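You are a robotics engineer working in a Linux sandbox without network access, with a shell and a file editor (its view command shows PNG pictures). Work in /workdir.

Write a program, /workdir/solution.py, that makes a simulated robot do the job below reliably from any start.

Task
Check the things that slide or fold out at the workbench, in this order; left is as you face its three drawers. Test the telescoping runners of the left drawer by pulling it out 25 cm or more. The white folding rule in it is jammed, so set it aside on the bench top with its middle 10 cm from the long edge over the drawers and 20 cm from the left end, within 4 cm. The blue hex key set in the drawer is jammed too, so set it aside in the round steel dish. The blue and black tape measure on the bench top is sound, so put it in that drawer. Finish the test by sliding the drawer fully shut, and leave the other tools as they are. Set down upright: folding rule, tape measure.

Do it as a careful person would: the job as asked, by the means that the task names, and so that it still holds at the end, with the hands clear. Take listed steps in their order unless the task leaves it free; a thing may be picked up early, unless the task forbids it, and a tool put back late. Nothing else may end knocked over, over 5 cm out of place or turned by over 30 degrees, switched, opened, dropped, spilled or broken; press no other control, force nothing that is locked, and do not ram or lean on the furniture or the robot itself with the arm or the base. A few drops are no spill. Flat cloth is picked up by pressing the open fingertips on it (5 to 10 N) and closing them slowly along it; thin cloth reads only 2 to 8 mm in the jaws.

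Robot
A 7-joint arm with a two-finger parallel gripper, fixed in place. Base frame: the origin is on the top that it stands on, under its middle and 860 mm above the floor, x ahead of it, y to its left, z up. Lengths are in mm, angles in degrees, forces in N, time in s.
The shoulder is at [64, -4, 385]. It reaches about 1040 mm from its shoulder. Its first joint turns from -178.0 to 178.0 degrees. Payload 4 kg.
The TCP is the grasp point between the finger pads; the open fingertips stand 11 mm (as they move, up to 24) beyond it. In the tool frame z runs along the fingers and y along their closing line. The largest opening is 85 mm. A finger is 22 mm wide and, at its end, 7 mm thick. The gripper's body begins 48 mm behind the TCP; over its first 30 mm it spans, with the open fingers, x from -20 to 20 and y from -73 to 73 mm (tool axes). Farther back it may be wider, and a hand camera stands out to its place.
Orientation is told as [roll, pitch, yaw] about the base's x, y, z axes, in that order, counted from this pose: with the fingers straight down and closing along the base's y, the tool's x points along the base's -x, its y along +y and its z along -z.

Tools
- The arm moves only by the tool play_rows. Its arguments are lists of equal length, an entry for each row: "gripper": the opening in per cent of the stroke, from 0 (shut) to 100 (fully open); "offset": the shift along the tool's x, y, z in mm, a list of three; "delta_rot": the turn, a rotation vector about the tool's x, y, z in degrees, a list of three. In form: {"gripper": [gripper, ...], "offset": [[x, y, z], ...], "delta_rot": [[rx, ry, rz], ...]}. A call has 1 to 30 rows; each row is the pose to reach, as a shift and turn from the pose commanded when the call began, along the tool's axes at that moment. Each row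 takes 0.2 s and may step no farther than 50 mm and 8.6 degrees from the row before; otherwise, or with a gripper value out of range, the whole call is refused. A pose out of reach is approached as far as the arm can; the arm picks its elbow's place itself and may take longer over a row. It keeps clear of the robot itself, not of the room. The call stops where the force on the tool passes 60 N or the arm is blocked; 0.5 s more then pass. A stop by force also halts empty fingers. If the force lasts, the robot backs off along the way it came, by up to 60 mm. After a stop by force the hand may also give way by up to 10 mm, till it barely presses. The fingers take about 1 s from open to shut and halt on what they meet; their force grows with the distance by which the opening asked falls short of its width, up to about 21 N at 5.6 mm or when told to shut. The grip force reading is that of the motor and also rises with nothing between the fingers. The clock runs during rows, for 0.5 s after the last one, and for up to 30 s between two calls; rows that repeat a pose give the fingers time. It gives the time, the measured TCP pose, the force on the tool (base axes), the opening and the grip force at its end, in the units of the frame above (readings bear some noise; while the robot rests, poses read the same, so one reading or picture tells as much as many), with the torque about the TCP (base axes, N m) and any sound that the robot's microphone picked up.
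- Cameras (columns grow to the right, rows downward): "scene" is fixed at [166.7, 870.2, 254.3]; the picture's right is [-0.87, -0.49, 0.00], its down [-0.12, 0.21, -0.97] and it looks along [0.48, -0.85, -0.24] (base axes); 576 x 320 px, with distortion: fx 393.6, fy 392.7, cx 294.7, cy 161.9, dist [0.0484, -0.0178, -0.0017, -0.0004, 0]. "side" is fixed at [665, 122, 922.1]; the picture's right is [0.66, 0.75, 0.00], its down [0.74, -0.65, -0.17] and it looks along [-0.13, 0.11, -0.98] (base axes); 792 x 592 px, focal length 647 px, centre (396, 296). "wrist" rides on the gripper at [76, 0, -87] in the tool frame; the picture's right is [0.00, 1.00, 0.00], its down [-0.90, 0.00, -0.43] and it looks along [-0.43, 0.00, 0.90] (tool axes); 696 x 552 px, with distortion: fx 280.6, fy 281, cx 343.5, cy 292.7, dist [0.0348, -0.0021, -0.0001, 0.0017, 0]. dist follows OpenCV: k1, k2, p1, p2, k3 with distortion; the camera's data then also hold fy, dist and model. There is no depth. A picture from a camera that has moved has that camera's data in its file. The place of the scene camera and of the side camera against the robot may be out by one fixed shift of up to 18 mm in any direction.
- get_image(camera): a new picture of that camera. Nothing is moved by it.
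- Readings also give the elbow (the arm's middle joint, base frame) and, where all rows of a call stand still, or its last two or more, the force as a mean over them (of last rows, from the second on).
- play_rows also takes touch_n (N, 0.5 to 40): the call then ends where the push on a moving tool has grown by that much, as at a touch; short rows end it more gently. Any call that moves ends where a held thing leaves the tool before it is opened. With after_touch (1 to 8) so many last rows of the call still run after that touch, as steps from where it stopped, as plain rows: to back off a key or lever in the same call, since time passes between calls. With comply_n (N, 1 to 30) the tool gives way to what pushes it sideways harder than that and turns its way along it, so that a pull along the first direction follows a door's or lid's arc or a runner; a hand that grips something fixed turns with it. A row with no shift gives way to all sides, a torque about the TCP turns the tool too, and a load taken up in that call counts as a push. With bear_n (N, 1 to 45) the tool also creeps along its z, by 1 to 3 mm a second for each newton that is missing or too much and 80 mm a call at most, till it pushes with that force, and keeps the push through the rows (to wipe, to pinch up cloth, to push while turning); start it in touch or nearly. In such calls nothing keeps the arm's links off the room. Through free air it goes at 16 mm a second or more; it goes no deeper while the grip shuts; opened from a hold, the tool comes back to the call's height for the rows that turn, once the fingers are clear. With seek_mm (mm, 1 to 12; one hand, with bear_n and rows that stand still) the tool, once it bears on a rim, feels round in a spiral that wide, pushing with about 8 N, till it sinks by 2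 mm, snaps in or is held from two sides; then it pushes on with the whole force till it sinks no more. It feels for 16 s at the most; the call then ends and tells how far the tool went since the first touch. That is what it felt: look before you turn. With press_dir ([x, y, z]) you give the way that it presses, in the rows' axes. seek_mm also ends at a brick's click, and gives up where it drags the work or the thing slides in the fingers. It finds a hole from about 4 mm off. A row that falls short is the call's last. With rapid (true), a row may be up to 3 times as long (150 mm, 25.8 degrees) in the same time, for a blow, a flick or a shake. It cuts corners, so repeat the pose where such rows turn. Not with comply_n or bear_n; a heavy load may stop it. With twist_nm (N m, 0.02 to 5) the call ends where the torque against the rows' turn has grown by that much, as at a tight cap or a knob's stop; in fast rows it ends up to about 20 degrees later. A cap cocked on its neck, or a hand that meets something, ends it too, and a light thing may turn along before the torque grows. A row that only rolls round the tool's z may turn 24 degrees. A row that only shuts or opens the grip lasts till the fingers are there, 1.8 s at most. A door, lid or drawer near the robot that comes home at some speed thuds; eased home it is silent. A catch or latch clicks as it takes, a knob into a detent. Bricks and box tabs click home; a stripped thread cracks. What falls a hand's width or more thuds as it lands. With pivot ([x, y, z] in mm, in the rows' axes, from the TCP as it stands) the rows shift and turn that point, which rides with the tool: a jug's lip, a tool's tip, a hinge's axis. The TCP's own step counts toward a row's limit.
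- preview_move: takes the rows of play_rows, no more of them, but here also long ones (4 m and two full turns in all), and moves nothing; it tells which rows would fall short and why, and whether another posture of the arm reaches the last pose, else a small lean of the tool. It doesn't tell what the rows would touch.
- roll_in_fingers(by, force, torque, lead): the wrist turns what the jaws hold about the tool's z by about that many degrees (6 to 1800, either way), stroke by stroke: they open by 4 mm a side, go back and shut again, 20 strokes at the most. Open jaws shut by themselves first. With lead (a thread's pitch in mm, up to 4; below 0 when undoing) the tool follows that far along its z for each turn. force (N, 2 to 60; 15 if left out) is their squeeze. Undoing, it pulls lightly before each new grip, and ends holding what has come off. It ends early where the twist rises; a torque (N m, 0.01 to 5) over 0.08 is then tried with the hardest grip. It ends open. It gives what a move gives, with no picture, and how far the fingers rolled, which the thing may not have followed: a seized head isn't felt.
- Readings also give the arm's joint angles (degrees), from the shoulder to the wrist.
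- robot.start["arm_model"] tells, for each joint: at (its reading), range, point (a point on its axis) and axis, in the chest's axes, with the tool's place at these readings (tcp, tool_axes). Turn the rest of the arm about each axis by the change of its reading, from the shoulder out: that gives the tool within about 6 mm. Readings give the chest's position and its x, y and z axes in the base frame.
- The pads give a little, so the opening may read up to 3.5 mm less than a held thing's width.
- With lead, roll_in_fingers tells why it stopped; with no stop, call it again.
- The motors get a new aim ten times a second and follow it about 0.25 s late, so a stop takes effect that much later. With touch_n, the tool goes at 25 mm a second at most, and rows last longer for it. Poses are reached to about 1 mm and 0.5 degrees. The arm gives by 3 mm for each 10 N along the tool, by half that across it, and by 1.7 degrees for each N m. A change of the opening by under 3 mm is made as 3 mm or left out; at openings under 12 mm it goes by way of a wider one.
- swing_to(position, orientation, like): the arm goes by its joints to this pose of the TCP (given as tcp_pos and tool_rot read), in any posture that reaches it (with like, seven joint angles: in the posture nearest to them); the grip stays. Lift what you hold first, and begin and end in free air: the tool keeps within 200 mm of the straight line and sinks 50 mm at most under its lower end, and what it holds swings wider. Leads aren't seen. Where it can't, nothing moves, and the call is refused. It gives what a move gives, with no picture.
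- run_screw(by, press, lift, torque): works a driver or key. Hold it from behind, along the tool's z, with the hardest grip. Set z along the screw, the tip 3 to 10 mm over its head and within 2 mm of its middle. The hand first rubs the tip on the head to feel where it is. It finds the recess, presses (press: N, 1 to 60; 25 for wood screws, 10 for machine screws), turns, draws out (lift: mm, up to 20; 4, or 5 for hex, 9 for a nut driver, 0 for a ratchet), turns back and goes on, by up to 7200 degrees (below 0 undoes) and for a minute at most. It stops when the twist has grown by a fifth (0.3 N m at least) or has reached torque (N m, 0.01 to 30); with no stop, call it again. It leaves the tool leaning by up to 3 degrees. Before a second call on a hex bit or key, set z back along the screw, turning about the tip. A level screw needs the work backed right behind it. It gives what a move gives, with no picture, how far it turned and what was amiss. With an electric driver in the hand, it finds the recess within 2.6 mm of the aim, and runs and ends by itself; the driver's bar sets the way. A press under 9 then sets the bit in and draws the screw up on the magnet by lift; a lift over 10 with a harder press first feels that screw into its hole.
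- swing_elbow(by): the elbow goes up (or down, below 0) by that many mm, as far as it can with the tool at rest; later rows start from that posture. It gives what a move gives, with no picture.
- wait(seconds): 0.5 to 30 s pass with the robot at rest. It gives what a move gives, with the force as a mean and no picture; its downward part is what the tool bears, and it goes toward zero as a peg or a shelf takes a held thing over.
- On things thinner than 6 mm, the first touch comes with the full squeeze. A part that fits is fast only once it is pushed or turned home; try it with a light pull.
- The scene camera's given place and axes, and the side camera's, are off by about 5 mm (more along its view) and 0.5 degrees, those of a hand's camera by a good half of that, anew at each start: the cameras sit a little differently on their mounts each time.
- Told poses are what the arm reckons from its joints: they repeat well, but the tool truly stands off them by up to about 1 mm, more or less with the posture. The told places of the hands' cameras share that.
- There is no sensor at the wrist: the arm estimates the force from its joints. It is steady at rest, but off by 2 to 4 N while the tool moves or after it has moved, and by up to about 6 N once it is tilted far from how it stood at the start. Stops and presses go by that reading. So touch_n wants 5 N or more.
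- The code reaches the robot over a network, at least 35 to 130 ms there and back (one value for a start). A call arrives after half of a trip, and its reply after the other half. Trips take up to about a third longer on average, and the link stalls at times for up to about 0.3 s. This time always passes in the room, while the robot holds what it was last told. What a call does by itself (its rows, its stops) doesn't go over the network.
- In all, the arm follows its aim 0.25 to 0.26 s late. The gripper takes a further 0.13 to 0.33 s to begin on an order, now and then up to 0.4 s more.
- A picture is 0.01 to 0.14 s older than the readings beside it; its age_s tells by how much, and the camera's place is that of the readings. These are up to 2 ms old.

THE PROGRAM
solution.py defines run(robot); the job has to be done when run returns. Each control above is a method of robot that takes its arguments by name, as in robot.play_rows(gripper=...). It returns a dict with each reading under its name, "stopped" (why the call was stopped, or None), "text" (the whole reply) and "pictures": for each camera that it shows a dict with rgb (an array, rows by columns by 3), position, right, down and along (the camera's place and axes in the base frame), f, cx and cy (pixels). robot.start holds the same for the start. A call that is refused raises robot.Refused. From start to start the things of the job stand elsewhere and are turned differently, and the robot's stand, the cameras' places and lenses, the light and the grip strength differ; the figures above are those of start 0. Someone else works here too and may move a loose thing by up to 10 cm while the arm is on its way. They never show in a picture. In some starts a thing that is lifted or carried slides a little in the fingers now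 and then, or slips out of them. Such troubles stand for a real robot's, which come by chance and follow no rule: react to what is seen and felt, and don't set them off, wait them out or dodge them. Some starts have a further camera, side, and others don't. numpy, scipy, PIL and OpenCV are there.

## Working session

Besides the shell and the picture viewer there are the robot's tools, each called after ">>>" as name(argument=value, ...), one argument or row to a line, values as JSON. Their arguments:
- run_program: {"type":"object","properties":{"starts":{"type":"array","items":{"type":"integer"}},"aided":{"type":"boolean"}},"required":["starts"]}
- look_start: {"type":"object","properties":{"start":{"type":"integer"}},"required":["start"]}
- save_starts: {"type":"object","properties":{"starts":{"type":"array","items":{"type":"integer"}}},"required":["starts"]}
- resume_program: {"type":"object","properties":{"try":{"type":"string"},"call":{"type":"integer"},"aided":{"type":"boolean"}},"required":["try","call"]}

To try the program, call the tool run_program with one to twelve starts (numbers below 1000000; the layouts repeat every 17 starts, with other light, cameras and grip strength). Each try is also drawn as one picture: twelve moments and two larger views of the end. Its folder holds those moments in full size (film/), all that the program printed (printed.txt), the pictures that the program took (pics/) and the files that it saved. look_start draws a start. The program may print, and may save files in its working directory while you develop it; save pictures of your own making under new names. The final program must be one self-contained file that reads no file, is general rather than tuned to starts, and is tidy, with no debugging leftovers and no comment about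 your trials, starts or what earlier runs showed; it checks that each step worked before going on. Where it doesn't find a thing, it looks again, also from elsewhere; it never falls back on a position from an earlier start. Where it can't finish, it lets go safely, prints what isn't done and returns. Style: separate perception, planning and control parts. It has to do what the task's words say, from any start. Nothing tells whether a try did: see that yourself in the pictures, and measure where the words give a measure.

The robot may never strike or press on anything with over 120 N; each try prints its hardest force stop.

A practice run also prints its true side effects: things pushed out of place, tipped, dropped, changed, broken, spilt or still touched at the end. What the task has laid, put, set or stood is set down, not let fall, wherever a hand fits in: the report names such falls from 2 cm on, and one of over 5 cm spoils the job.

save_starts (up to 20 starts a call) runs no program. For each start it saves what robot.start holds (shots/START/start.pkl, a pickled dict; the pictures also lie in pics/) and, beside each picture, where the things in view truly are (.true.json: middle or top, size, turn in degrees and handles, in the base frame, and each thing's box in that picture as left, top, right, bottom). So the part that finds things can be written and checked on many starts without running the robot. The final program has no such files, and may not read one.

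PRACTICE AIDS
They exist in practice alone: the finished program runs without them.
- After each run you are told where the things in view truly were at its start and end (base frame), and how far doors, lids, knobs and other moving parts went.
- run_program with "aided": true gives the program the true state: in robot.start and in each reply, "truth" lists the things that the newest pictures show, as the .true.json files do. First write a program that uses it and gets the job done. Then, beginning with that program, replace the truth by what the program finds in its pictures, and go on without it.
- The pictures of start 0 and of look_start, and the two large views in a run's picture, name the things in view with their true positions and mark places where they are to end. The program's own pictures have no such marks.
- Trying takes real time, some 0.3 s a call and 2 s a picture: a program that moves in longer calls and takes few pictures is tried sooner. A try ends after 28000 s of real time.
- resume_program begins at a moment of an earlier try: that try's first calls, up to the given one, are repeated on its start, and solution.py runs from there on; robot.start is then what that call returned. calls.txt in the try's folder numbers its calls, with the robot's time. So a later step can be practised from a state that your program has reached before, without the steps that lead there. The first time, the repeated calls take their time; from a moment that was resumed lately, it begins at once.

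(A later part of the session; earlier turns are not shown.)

View /workdir/view/all_scene.png

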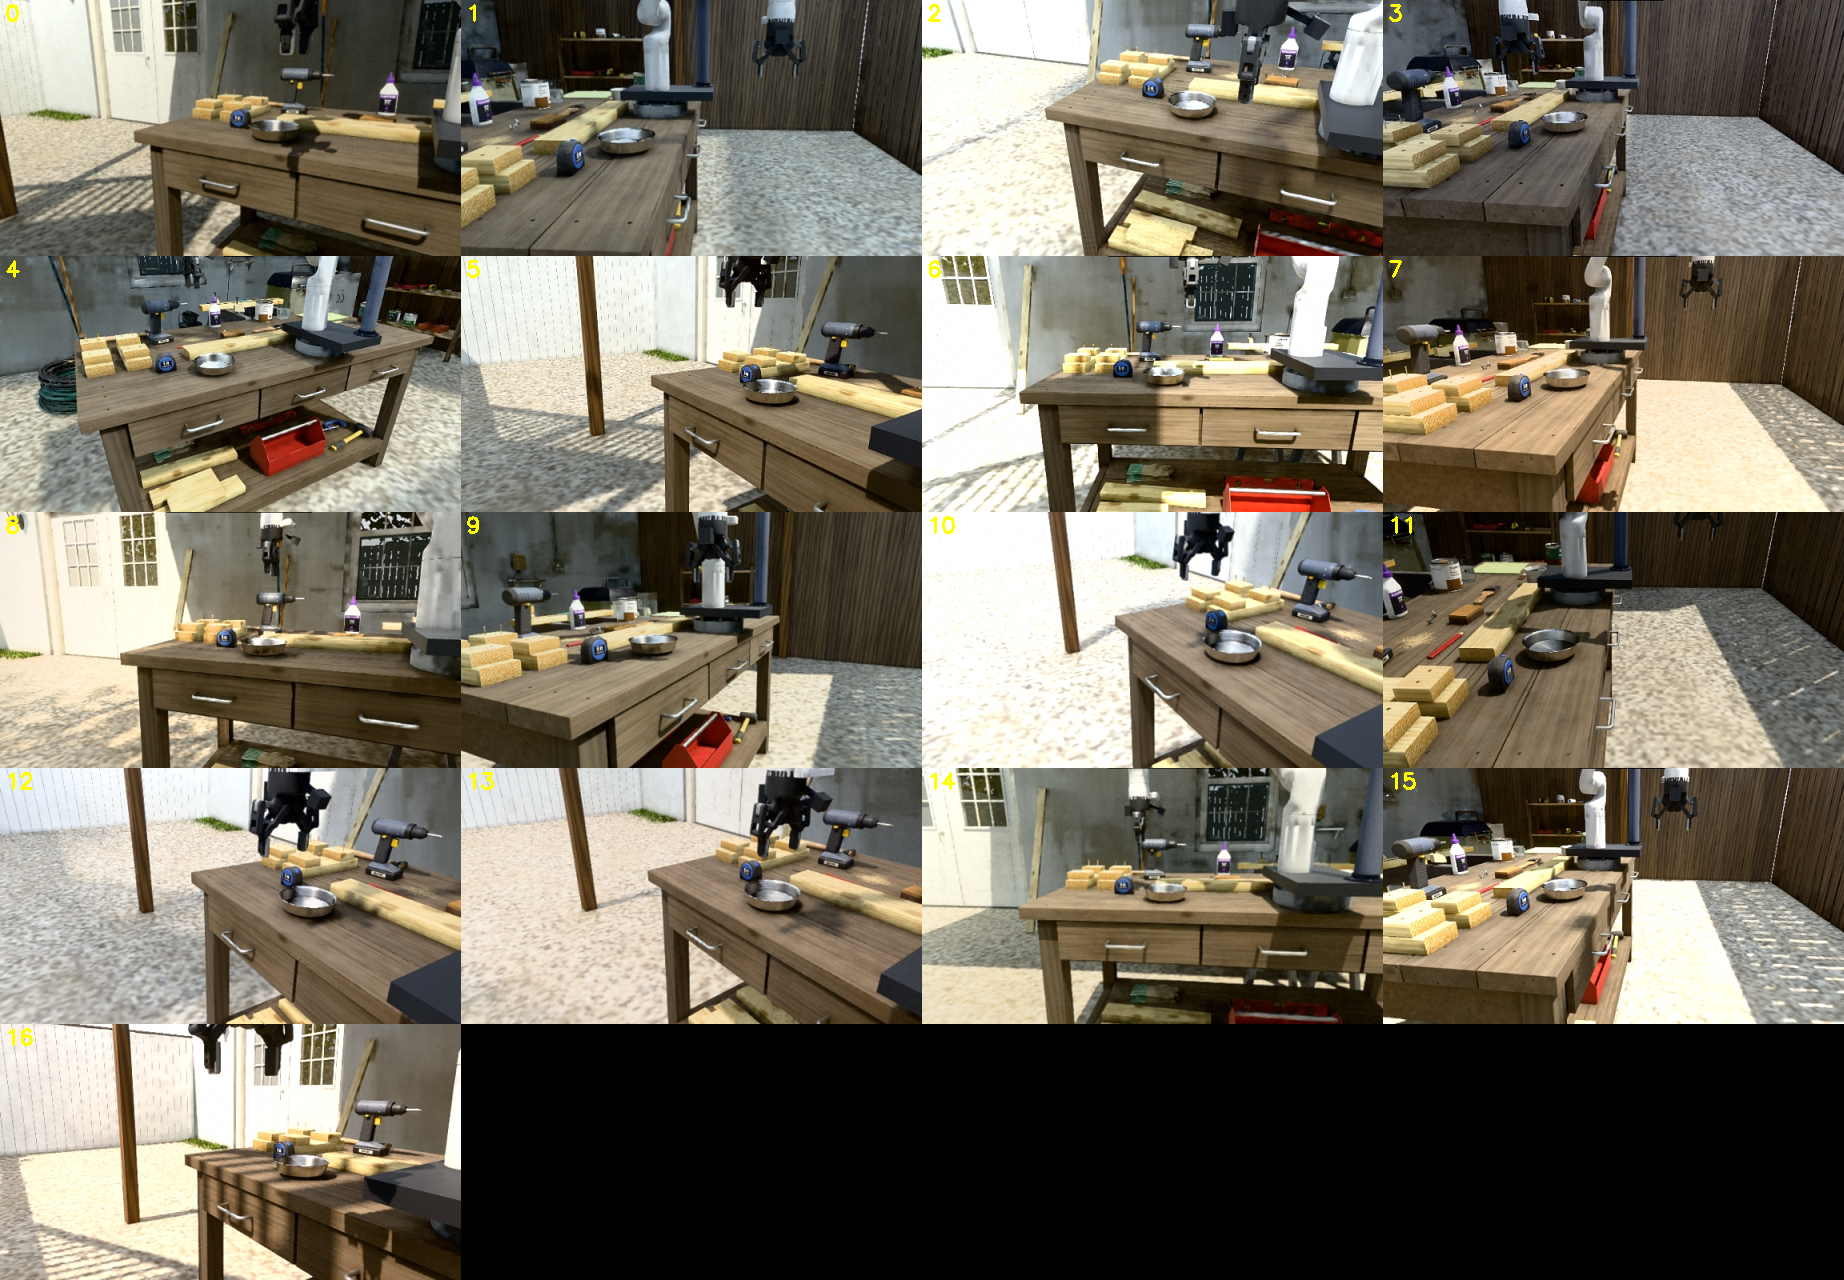

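View /workdir/view/all_side.png

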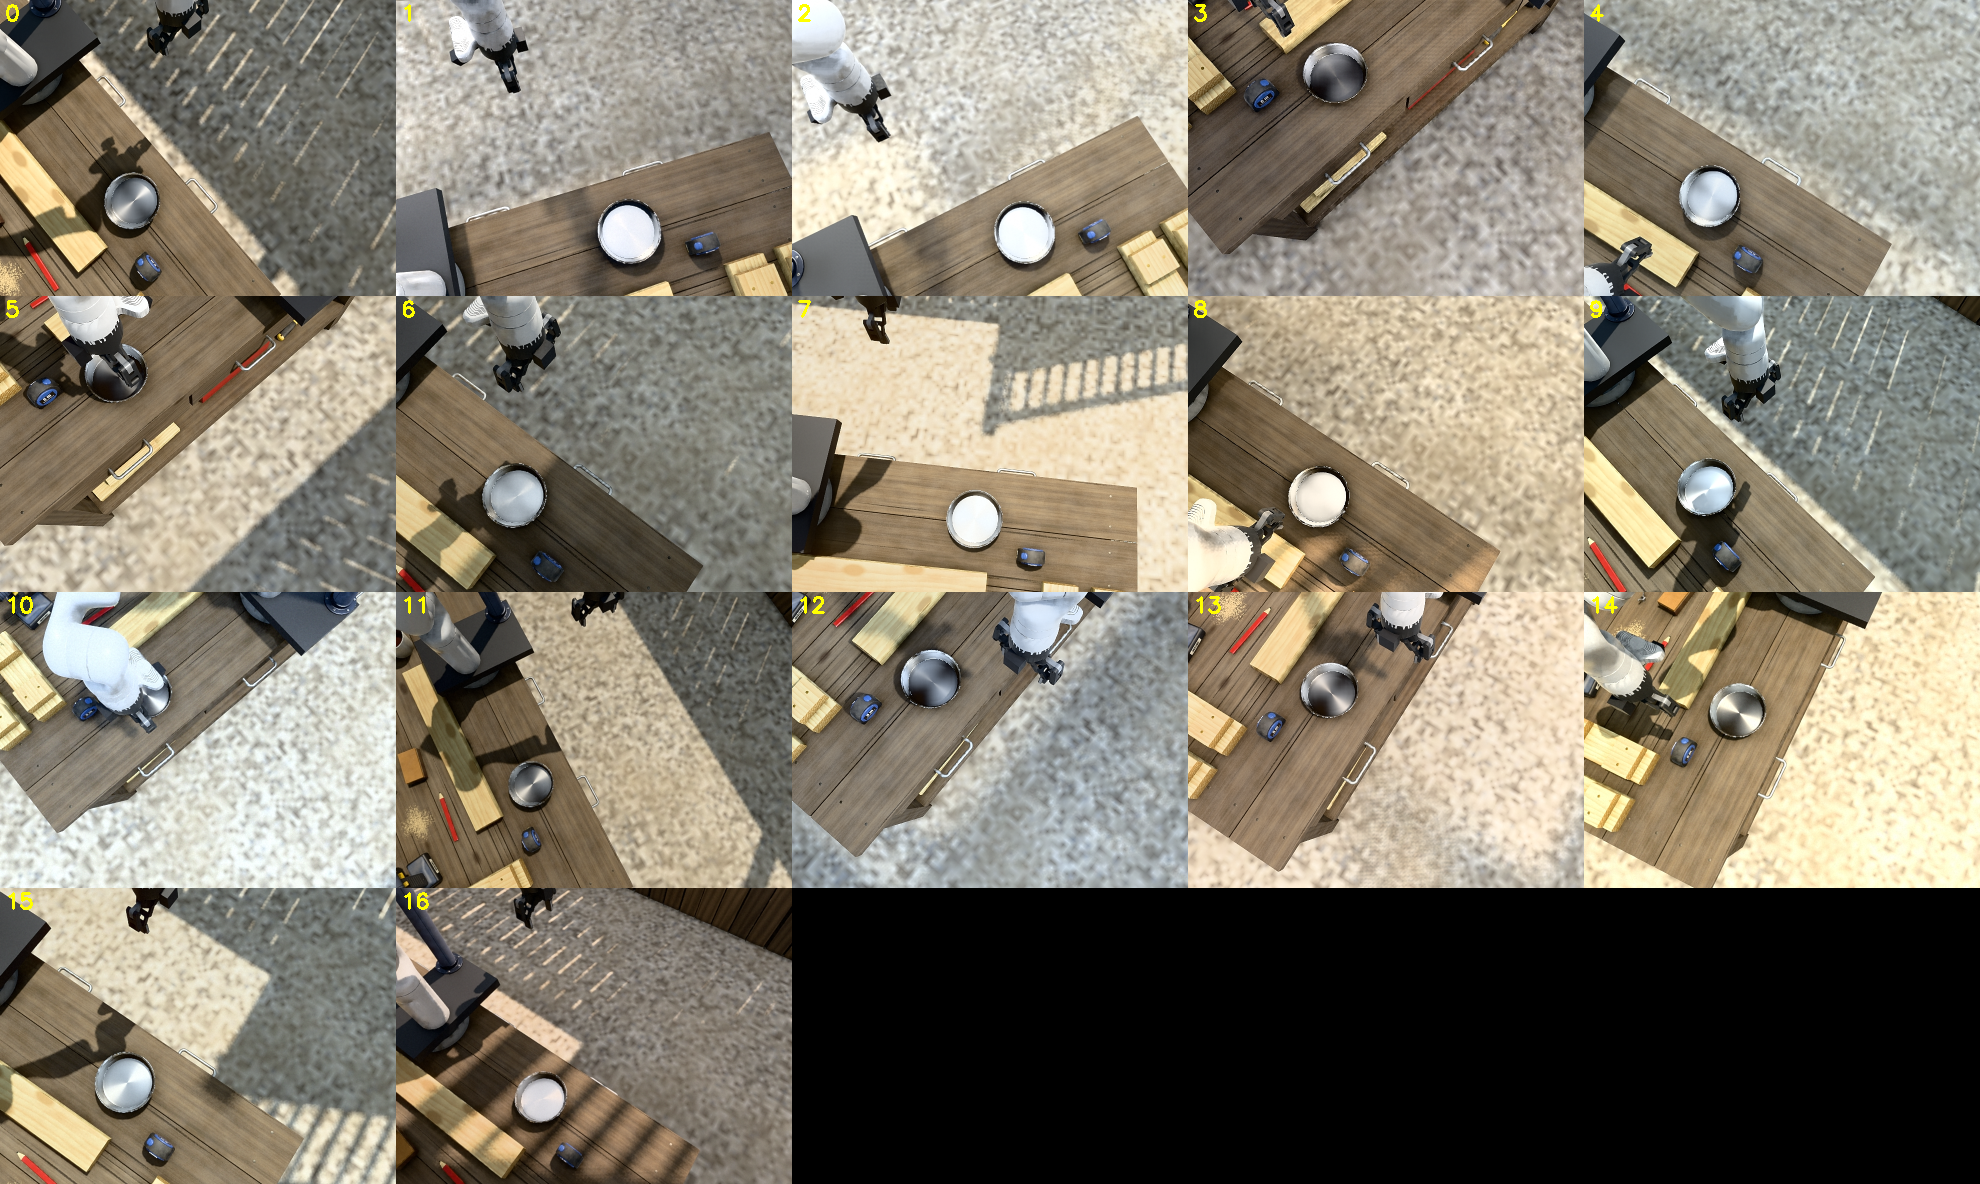

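View /workdir/view/all_wrist.png

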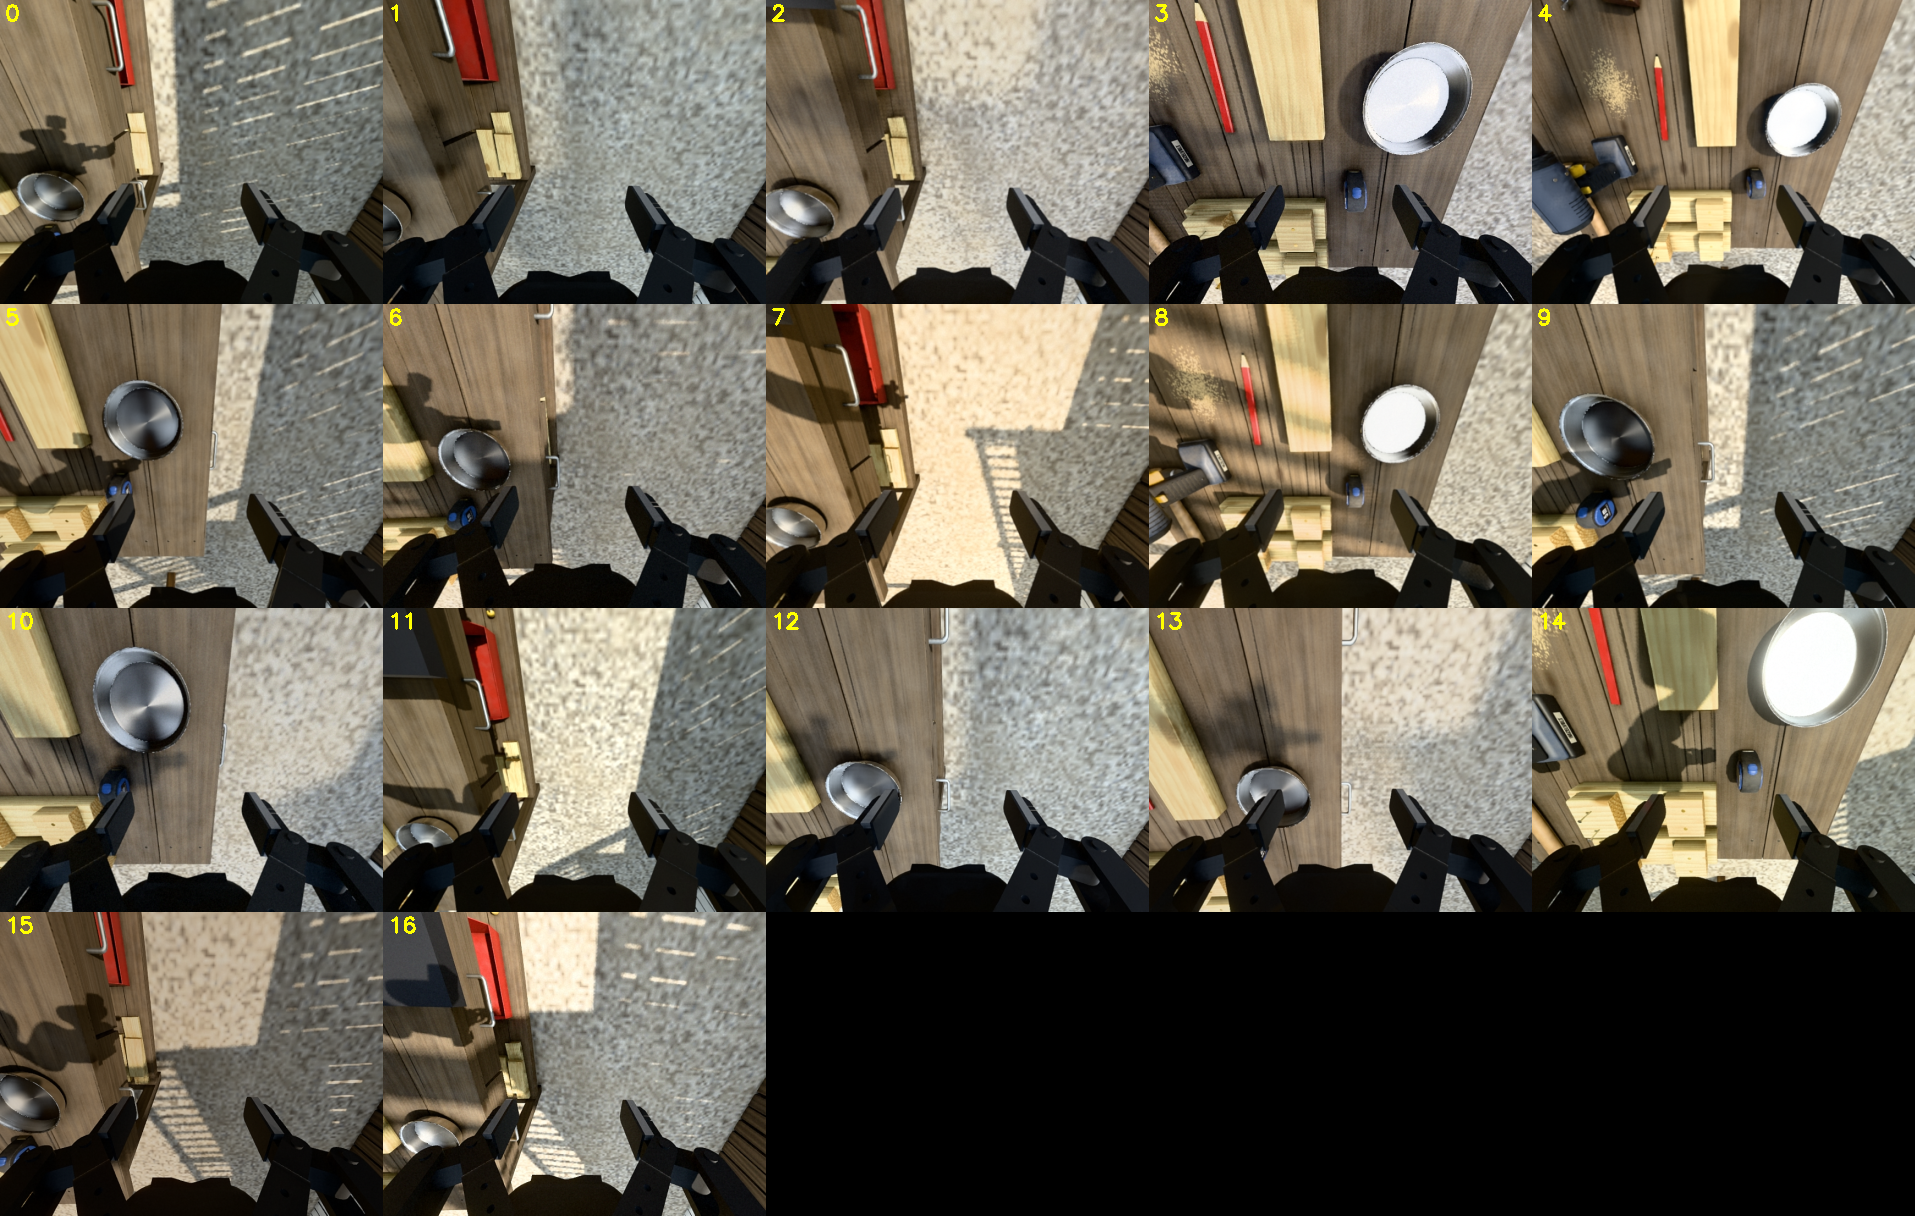

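```bash
cd /workdir; mkdir -p dev; cat > dev/base.py <<'EOF'
import numpy as np, cv2, pickle, json
from scipy.spatial.transform import Rotation as Rot
R0=np.diag([-1.,1,-1])
def rot_of(rpy): return Rot.from_euler('xyz',rpy,degrees=True).as_matrix()@R0
def rpy_of(R): return Rot.from_matrix(R@R0).as_euler('xyz',degrees=True)
class Arm:
    def __init__(s,robot):
        s.r=robot; s.last=robot.start; s.g=100; s.n=0
    @property
    def p(s): return np.array(s.last['tcp_pos'],float)
    @property
    def R(s): return rot_of(s.last['tool_rot'])
    def rows(s,p,R,step=40,turn=7):
        d=s.R.T@(np.array(p,float)-s.p); w=Rot.from_matrix(s.R.T@R).as_rotvec(degrees=True)
        n=int(max(1,np.ceil(np.linalg.norm(d)/step),np.ceil(np.linalg.norm(w)/turn)))
        return d,w,n
    def move(s,p,R=None,step=40,turn=7,g=None,**kw):
        if R is None: R=s.R
        if g is not None: s.g=g
        while True:
            d,w,n=s.rows(p,R,step,turn)
            m=min(n,30)
            t=np.arange(1,m+1)/n
            s.last=s.r.play_rows(gripper=[s.g]*m,offset=np.outer(t,d).tolist(),delta_rot=np.outer(t,w).tolist(),**kw)
            s.show()
            if m==n or s.last['stopped']: return s.last
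    def grip(s,g,n=1):
        s.g=g
        s.last=s.r.play_rows(gripper=[g]*n,offset=[[0,0,0]]*n,delta_rot=[[0,0,0]]*n); s.show()
    def show(s):
        l=s.last
        print(l['time_s'],l['tcp_pos'],l['tool_rot'],'F',l['ft_force'],'op',l['opening'],l['grasp_force'],'q',l['joint angles'],l['stopped'],list(l['pictures']))
    def pic(s,cam='wrist'):
        r=s.r.get_image(camera=cam); s.n+=1
        pickle.dump({k:v for k,v in r.items()},open(f'im{s.n:02d}_{cam}.pkl','wb'))
        return r
EOF
cat dev/base.py > solution.py; cat >> solution.py <<'EOF'
def run(robot):
    a=Arm(robot)
    h=np.array([t for t in robot.start['truth'] if 'drawer' in t['name']][0]['handles'][0])
    a.move([h[0]-60,60,300],rot_of([0,0,0])); print(a.last['text']); r=a.pic(); print(r.keys(), r['text'])
    a.move([h[0]+60,100,280],rot_of([0,10,0])); a.pic()
    a.move([h[0]-40,260,120],rot_of([0,0,0])); a.pic()
    a.move([h[0]-60,260,40],rot_of([-25,-10,0])); a.pic()
    a.move([h[0]-100,260,-20],rot_of([-30,-30,0])); a.pic(); a.pic('scene'); a.pic('side')
    d,w,n=a.rows([900,500,0],rot_of([0,0,0]))
    print(robot.preview_move(gripper=[100],offset=[d.tolist()],delta_rot=[w.tolist()]))
EOF
```

```text
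(no output)
```

>>> run_program(
  starts=[0],
  aided=true,
)

```text
start 0: the program ran to its end; ended at 10 s after 13 calls; force stops 0; side effects: none; picture: runs/002_start0/film.png
truly, at the start (base frame, mm): left bench drawer middle [630.0, -66.0, -130.0], slid to 0.0 (shut 0.0, open 330.0); steel parts dish middle [520.0, 0.0, 21.0], turned 180.0 degrees; tape measure middle [680.0, -80.0, 33.0], turned 180.0 degrees
truly, at the end (base frame, mm): left bench drawer middle [630.0, -66.0, -130.0], slid to 0.0 (shut 0.0, open 330.0); steel parts dish middle [520.0, 0.0, 21.0], turned 180.0 degrees; tape measure middle [680.0, -80.0, 33.0], turned 180.0 degrees
truly, parts that move: left bench drawer slides from 0 (shut) to 330 (open) mm: 0 at the start, 0 to 0 on the way, 0 at the end
2.4 [570.1, 59.6, 300.2] [0.2, 0.2, 0.0] F [0.2, 1.1, 1.2] op 85.2 0.1 q [1.6, 33.2, -7.9, 81.2, 4.5, 66.1, 169.9] None []
time_s: 2.4
tcp_pos: [570.1, 59.6, 300.2]
tool_rot: [0.2, 0.2, 0.0]
ft_force: [0.2, 1.1, 1.2]
moment: [-0.17, 0.04, -0.1]
opening: 85.2
grasp_force: 0.1
joint angles: [1.6, 33.2, -7.9, 81.2, 4.5, 66.1, 169.9]
elbow: [290.1, 1.0, 737.0]
joints allow a turn about the tool's z of: [360.0, -50.0]
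chest position: [-0.1, 0.1, 384.8]
chest axes: [[1.0, 0.0, 0.0], [0.0, 1.0, 0.0], [0.0, 0.0, 1.0]]
dict_keys(['stopped', 'text', 'taken', 'truth', 'pictures']) taken
4.1 [689.0, 100.1, 279.7] [-0.1, 10.0, -0.1] F [0.0, -1.6, -0.5] op 85.2 0.0 q [6.9, 63.6, -7.2, 24.6, 4.8, 101.8, 169.8] None []
6.2 [590.9, 259.2, 119.9] [-0.3, -0.2, -0.1] F [0.1, -0.1, 0.3] op 85.2 0.1 q [21.3, 55.7, -9.4, 73.2, 10.3, 51.8, 146.8] None []
7.8 [570.1, 261.4, 40.6] [-24.9, -10.0, 0.2] F [0.6, -1.0, -0.9] op 85.2 0.0 q [44.7, 67.6, 9.3, 69.3, 20.4, 54.5, 124.0] None []
9.2 [530.1, 259.7, -20.0] [-29.9, -30.0, 0.1] F [1.3, 1.4, 0.9] op 85.2 0.0 q [65.2, 76.5, 24.9, 82.4, 26.0, 37.4, 92.7] None []
{'stopped': None, 'text': 'would fall short: row 1 (row 1: joint 4 at its end (1 is at the shoulder); short by 233.0 mm and 22.0 degrees; no clear posture reaches the last pose from here)', 'would fall short': 'row 1 (row 1: joint 4 at its end (1 is at the shoulder); short by 233.0 mm and 22.0 degrees; no clear posture reaches the last pose from here)', 'truth': [{'name': 'left bench drawer', 'centre': [630.0, -66.0, -130.0], 'handles': [[630.0, 168.0, -109.0]], 'moves': 'slides', 'axis': [0.0, 1.0, 0.0], 'now': 0.0, 'shut_open': [0.0, 330.0]}, {'name': 'steel parts dish', 'centre': [520.0, 0.0, 21.0], 'size': [150.0, 146.0, 42.0], 'yaw': 180.0, 'tilt': 0, 'foot_top_z': [0.0, 42.0]}, {'name': 'tape measure', 'centre': [680.0, -80.0, 33.0], 'size': [72.0, 32.0, 67.0], 'yaw': 180.0, 'tilt': 1, 'foot_top_z': [0.0, 67.0]}], 'pictures': {}}
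```

```bash
cd /workdir; ls -R runs/002_start0 | head -60; cat runs/002_start0/calls.txt
```

```text
runs/002_start0:
calls.txt
film
film.png
im01_wrist.pkl
im02_wrist.pkl
im03_wrist.pkl
im04_wrist.pkl
im05_wrist.pkl
im06_scene.pkl
im07_side.pkl
pics
printed.txt
solution.py

runs/002_start0/film:
00_0s.png
01_0s.png
02_6s.png
03_6s.png
04_6s.png
05_6s.png
06_9s.png
07_9s.png
08_9s.png
09_9s.png
10_10s.png
11_10s.png

runs/002_start0/pics:
000_scene.json
000_scene.png
000_side.json
000_side.png
000_wrist.json
000_wrist.png
002_wrist.json
002_wrist.png
004_wrist.json
004_wrist.png
007_wrist.json
007_wrist.png
009_wrist.json
009_wrist.png
011_wrist.json
011_wrist.png
012_scene.json
012_scene.png
013_side.json
013_side.png
1 2.4 s play_rows
2 2.5 s get_image
3 4.1 s play_rows
4 4.2 s get_image
5 6.2 s play_rows
6 6.3 s get_image
7 7.8 s play_rows
8 7.9 s get_image
9 9.2 s play_rows
10 9.3 s get_image
11 9.4 s get_image
12 9.5 s get_image
13 9.6 s preview_move
```

View /workdir/runs/002_start0/film.png

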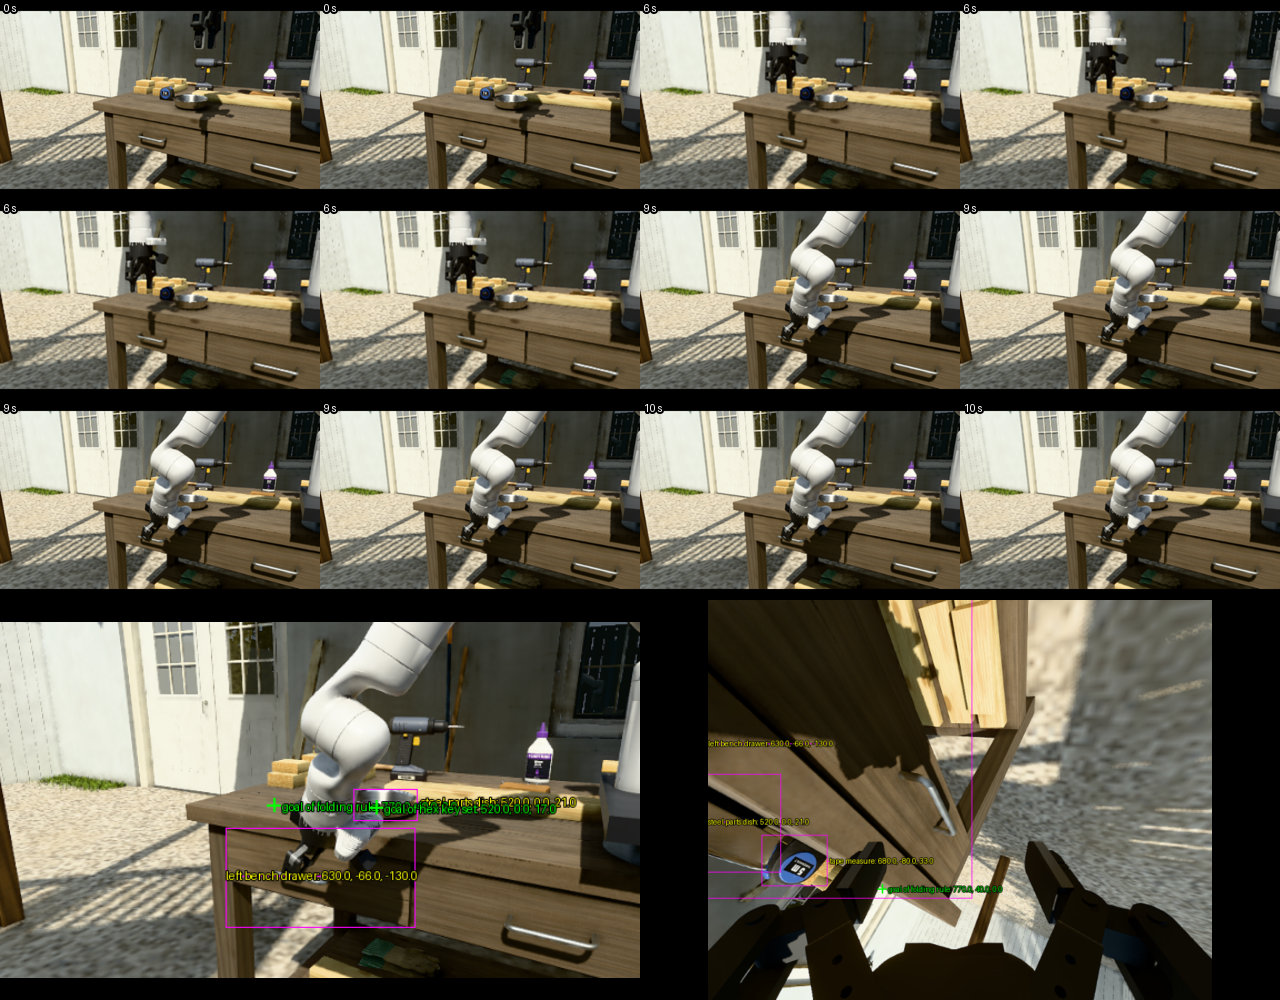

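```bash
cd /workdir; cat > dev/mont.py <<'EOF'
import sys,cv2,numpy as np
def mont(ims,out,cols=2,sc=1.0,labels=None):
    ims=[cv2.imread(i) if isinstance(i,str) else i for i in ims]
    ims=[cv2.resize(i,None,fx=sc,fy=sc,interpolation=cv2.INTER_AREA if sc<1 else cv2.INTER_CUBIC) for i in ims]
    H=max(i.shape[0] for i in ims);W=max(i.shape[1] for i in ims)
    o=[]
    for k,i in enumerate(ims):
        c=np.zeros((H,W,3),np.uint8); c[:i.shape[0],:i.shape[1]]=i if i.ndim==3 else i[...,None]
        if labels: cv2.putText(c,str(labels[k]),(4,16),0,0.5,(0,0,0),3); cv2.putText(c,str(labels[k]),(4,16),0,0.5,(0,255,255),1)
        o.append(c)
    while len(o)%cols: o.append(np.zeros_like(o[0]))
    cv2.imwrite(out,np.vstack([np.hstack(o[j:j+cols]) for j in range(0,len(o),cols)]))
if __name__=='__main__':
    f=sys.argv[4:]
    mont(f,sys.argv[1],int(sys.argv[2]),float(sys.argv[3]),[x.replace('runs/','').replace('/pics','').replace('.png','') for x in f])
EOF
python3 dev/mont.py view/a.png 2 1 runs/002_start0/pics/00[2479]_wrist.png
```

```text
(no output)
```

View /workdir/view/a.png

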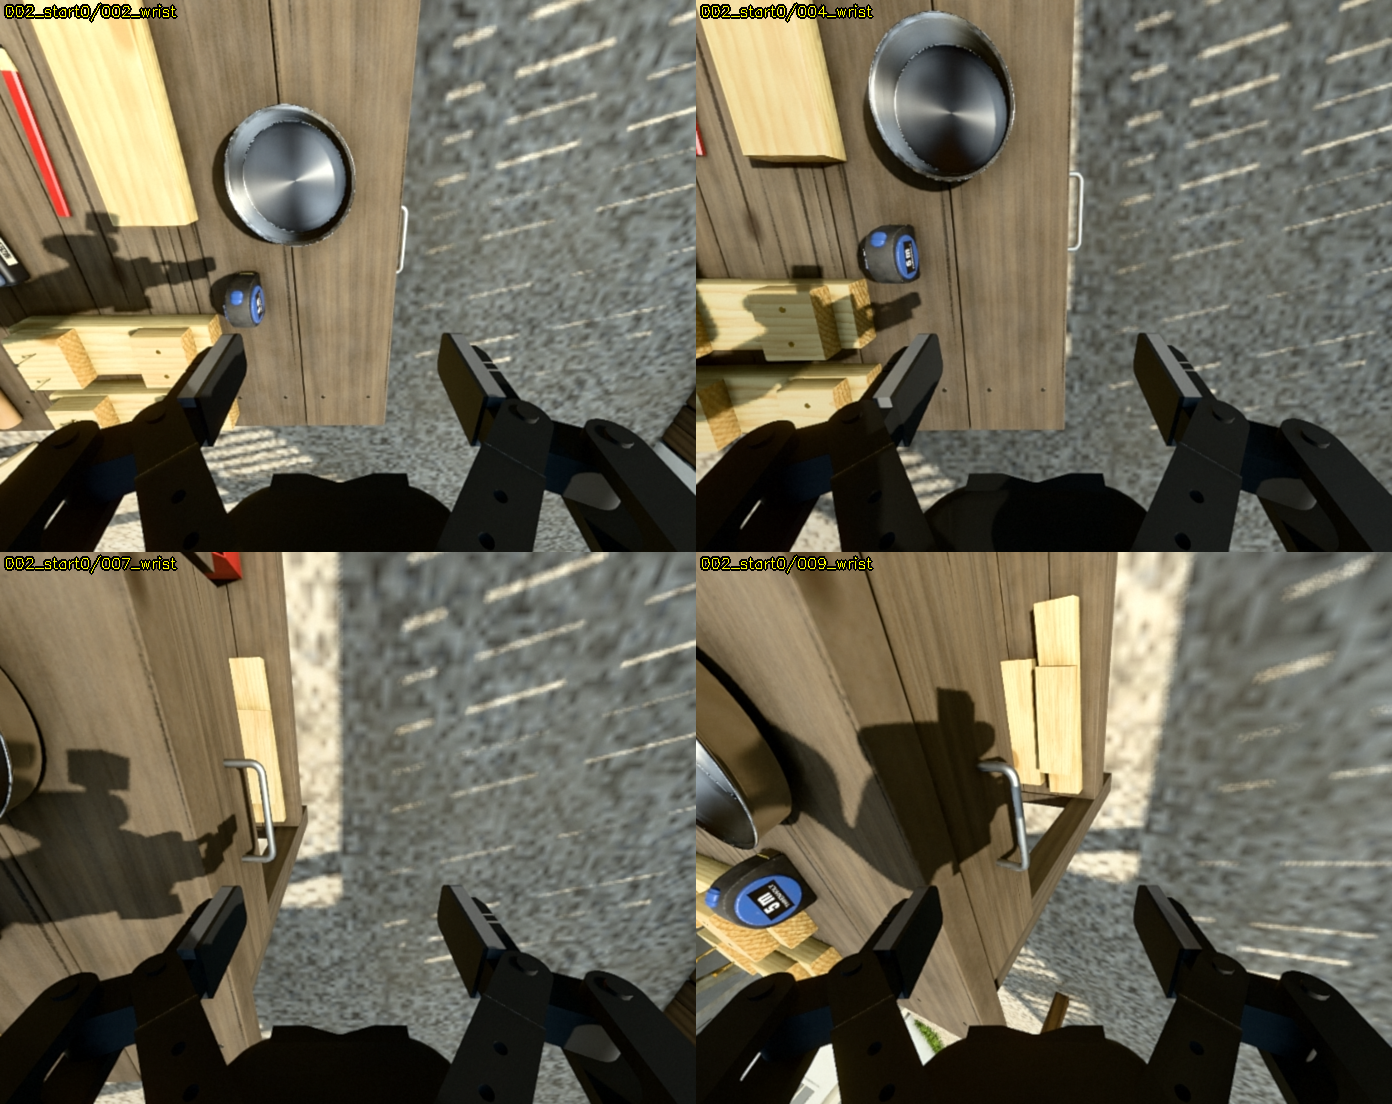

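```bash
cd /workdir; cat > dev/cam.py <<'EOF'
import numpy as np, cv2, json
class Cam:
    def __init__(s,d,rgb=None):
        s.p=np.array(d['position'],float); s.R=np.array([d['right'],d['down'],d['along']],float)
        s.K=np.array([[d['f'],0,d['cx']],[0,d.get('fy',d['f']),d['cy']],[0,0,1.]]); s.D=np.array(d.get('dist',[0]*5),float)
        s.rgb=rgb if rgb is not None else d.get('rgb')
    def proj(s,P):
        P=np.asarray(P,float); c=(P.reshape(-1,3)-s.p)@s.R.T
        uv=cv2.projectPoints(c,np.zeros(3),np.zeros(3),s.K,s.D)[0]
        return uv.reshape(P.shape[:-1]+(2,))
    def ray(s,uv):
        uv=np.asarray(uv,float); n=cv2.undistortPoints(uv.reshape(-1,1,2),s.K,s.D).reshape(-1,2)
        d=np.c_[n,np.ones(len(n))]@s.R
        return (d/np.linalg.norm(d,axis=1,keepdims=True)).reshape(uv.shape[:-1]+(3,))
    def at(s,uv,z,ax=2):
        d=s.ray(uv); return s.p+d*((z-s.p[ax])/d[...,ax])[...,None]
def load(path):
    return Cam(json.load(open(path.replace('.png','.json'))),cv2.imread(path)[:,:,::-1].copy())
def tri(obs):
    A=np.zeros((3,3));b=np.zeros(3)
    for c,uv in obs:
        d=c.ray(uv);M=np.eye(3)-np.outer(d,d);A+=M;b+=M@c.p
    return np.linalg.solve(A,b)
EOF
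python3 -c "
import sys; sys.path.insert(0,'dev')
from cam import *
np.set_printoptions(precision=1,suppress=True)
c2,c4,c7,c9=[load(f'runs/002_start0/pics/00{i}_wrist.png') for i in (2,4,7,9)]
print('edge',c2.at([[417,0],[400,230],[385,424],[250,425]],0),c4.at([[1072-696,0],[1064-696,430]],0))
print('foot near',tri([(c7,[225,763-552]),(c9,[983-696,768-552])]))
print('foot far',tri([(c7,[243,859-552]),(c9,[1001-696,862-552])]))
print('corner near',tri([(c7,[260,766-552]),(c9,[1010-696,768-552]),(c4,[1081-696,175])]))
print('corner far',tri([(c7,[272,858-552]),(c9,[1024-696,866-552]),(c4,[1079-696,248])]))
print(c7.proj([630,168,-109]),c9.proj([630,168,-109]),c4.proj([630,168,-109]))
from mont import mont
mont([cv2.imread('runs/002_start0/pics/007_wrist.png')[180:330,180:330],cv2.imread('runs/002_start0/pics/009_wrist.png')[190:340,230:380]],'view/a.png',2,4)
"
```

```text
edge [[ 353.8  133.     0. ]
 [ 581.6  137.7    0. ]
 [ 957.9  140.2    0. ]
 [ 959.2 -121.2    0. ]] [[413.2 134.1   0. ]
 [963.6 139.7   0. ]]
foot near [ 570.1  129.5 -112.5]
foot far [ 691.9  127.3 -117.4]
corner near [ 568.9  166.4 -107.1]
corner far [ 684.   167.  -108.4]
[267.  264.8] [325.7 275.6] [384.1 214.7]
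```

View /workdir/view/a.png

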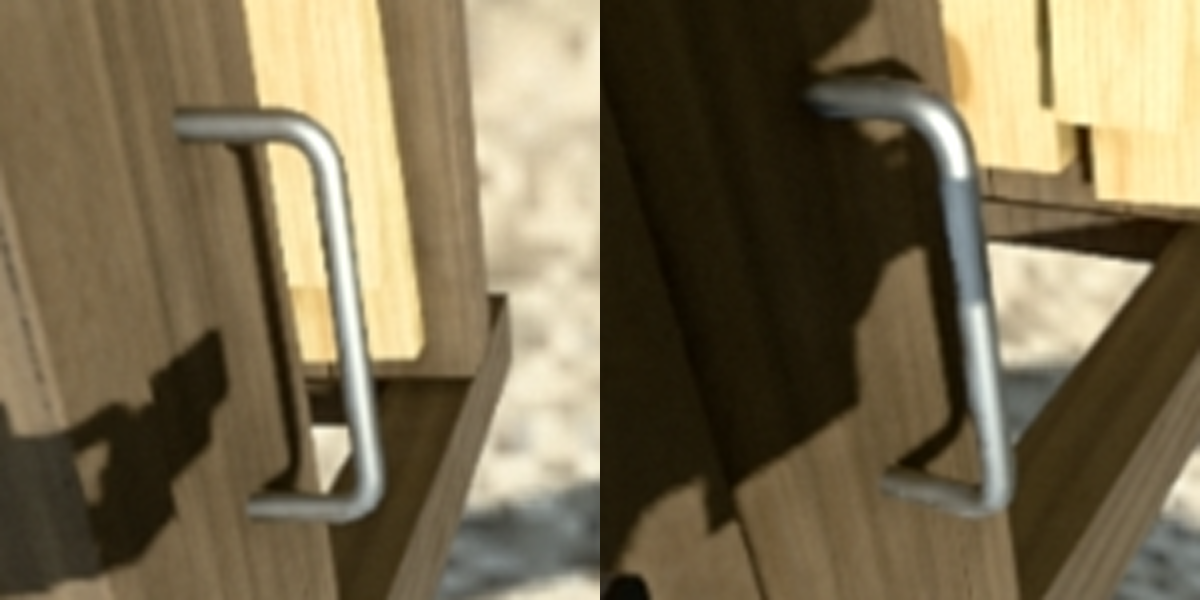

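```bash
cd /workdir; python3 -c "
import pickle
for i in range(17):
    s=pickle.load(open(f'shots/{i}/start.pkl','rb'))
    print(i,s['tcp_pos'],s['joint angles'],s['elbow'],s['chest position'],s['arm_model']['point'][0],s['opening'])
"
cat dev/base.py > solution.py; cat >> solution.py <<'EOF'
def Rx(a): return Rot.from_euler('x',a,degrees=True).as_matrix()
def Ry(a): return Rot.from_euler('y',a,degrees=True).as_matrix()
def Rz(a): return Rot.from_euler('z',a,degrees=True).as_matrix()
def hp(r,p): return Rx(-r)@Ry(-p)@Rz(180)@R0
def run(robot):
    a=Arm(robot)
    h=np.array([t for t in robot.start['truth'] if 'drawer' in t['name']][0]['handles'][0])
    a.move([a.p[0],a.p[1],300])
    R=hp(0,25)
    a.last=robot.swing_to(position=[600,100,300],orientation=rpy_of(R).tolist(),like=[10,20,0,90,0,50,0]); a.show(); a.pic()
    a.move([h[0],250,100],hp(10,25)); a.pic()
    R=hp(42,42); g=h+[-25,0,0]
    a.move(g-R[:,2]*100,R); a.pic()
    a.move(g-R[:,2]*40,R,g=42); a.grip(42); a.pic()
    a.move(g+R[:,2]*3,R,step=10,touch_n=12); a.pic(); a.pic('scene')
    a.grip(0); a.pic()
    for i,(y,r) in enumerate([(30,42),(100,36),(200,28),(300,22)]):
        a.move(g+[0,y,0]+hp(r,42)[:,2]*3,hp(r,42),step=15)
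    a.pic(); a.pic('scene'); a.pic('side')
    a.grip(42)
    a.move(a.p-a.R[:,2]*70,step=20)
    a.move([h[0]-20,330,150],hp(0,25),g=100); a.pic(); a.pic('side')
    a.move([h[0],290,20],hp(0,25)); a.pic()
    print(a.r.get_image(camera='scene')['truth'])
EOF
```

```text
0 [344.9, 335.3, 259.7] [43.9, 27.3, -8.0, 100.2, 4.5, 52.9, 126.2] [201.9, 130.1, 759.1] [-0.1, 0.1, 384.8] [60.0, 0.0, -128.3] 85.2
1 [359.3, 405.5, 188.2] [52.0, 40.0, -2.3, 91.9, 2.0, 48.1, 124.9] [231.0, 208.9, 707.0] [0.1, -0.1, 384.8] [60.0, 0.0, -128.3] 85.0
2 [279.8, 354.0, 227.7] [54.1, 27.7, -5.5, 107.2, 3.6, 45.4, 118.5] [179.0, 153.9, 757.9] [0.1, -0.1, 384.8] [60.0, 0.0, -128.3] 85.2
3 [617.7, -111.6, 194.0] [8.8, 50.6, 38.9, 77.7, -33.0, 63.0, -145.2] [385.0, 43.0, 649.0] [-0.1, 0.1, 384.8] [60.0, 0.0, -128.3] 85.2
4 [525.2, -167.4, 280.4] [3.3, 34.8, 37.8, 88.7, -22.8, 64.4, -140.5] [302.9, 7.0, 728.0] [0.2, 0.1, 385.0] [60.0, 0.0, -128.3] 85.3
5 [536.6, 87.6, 262.5] [-20.0, 42.5, -52.4, 90.1, 35.9, 65.6, 139.7] [321.0, -103.0, 699.1] [0.1, -0.1, 384.8] [60.0, 0.0, -128.3] 85.2
6 [448.8, 212.1, 267.1] [9.7, 29.5, -27.6, 98.7, 16.2, 55.6, 136.3] [262.9, 29.2, 752.1] [0.0, -0.0, 384.7] [60.0, 0.0, -128.3] 85.2
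7 [267.1, 423.5, 252.2] [61.1, 31.1, -4.1, 94.7, 2.6, 54.2, 113.8] [169.9, 186.9, 744.9] [0.2, 0.1, 384.7] [60.0, 0.0, -128.3] 85.2
8 [529.4, -121.0, 261.6] [13.5, 37.2, 45.7, 92.5, -29.1, 62.9, -140.1] [313.0, 52.8, 717.0] [-0.0, -0.0, 384.9] [60.0, 0.0, -128.3] 85.1
9 [515.6, 190.3, 218.1] [3.4, 40.5, -31.4, 91.7, 24.5, 54.8, 137.0] [331.1, 9.9, 707.1] [-0.1, -0.0, 384.6] [60.0, 0.0, -128.3] 85.3
10 [575.8, 72.1, 217.2] [-19.2, 49.8, -50.2, 85.5, 40.7, 64.1, 140.8] [358.1, -111.9, 660.0] [0.0, 0.1, 384.6] [60.0, 0.0, -128.3] 85.0
11 [217.6, 411.7, 267.8] [64.4, 26.6, -6.4, 99.5, 3.5, 54.1, 107.8] [145.9, 167.0, 761.0] [-0.0, 0.0, 384.8] [60.0, 0.0, -128.3] 85.2
12 [404.9, 185.3, 220.2] [8.5, 28.6, -26.9, 111.8, 18.3, 43.7, 134.1] [257.9, 23.2, 756.0] [0.0, 0.1, 384.8] [60.0, 0.0, -128.3] 85.3
13 [398.3, 130.6, 210.2] [-1.4, 27.6, -30.1, 117.6, 21.2, 40.0, 137.7] [252.1, -11.0, 759.0] [-0.1, -0.1, 384.8] [60.0, 0.0, -128.3] 85.1
14 [575.0, -131.3, 201.0] [7.7, 46.0, 39.1, 86.2, -31.9, 59.2, -140.6] [363.9, 34.0, 674.0] [0.2, -0.0, 384.6] [60.0, 0.0, -128.3] 85.1
15 [392.8, 345.4, 217.6] [42.4, 35.0, -5.4, 95.3, 4.0, 49.9, 130.6] [242.2, 159.0, 730.1] [0.1, 0.1, 385.0] [60.0, 0.0, -128.3] 85.2
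16 [188.5, 391.9, 262.1] [63.7, 24.3, -10.9, 105.2, 5.7, 51.0, 102.7] [141.1, 152.2, 769.1] [0.1, -0.0, 384.7] [60.0, 0.0, -128.3] 85.3
```

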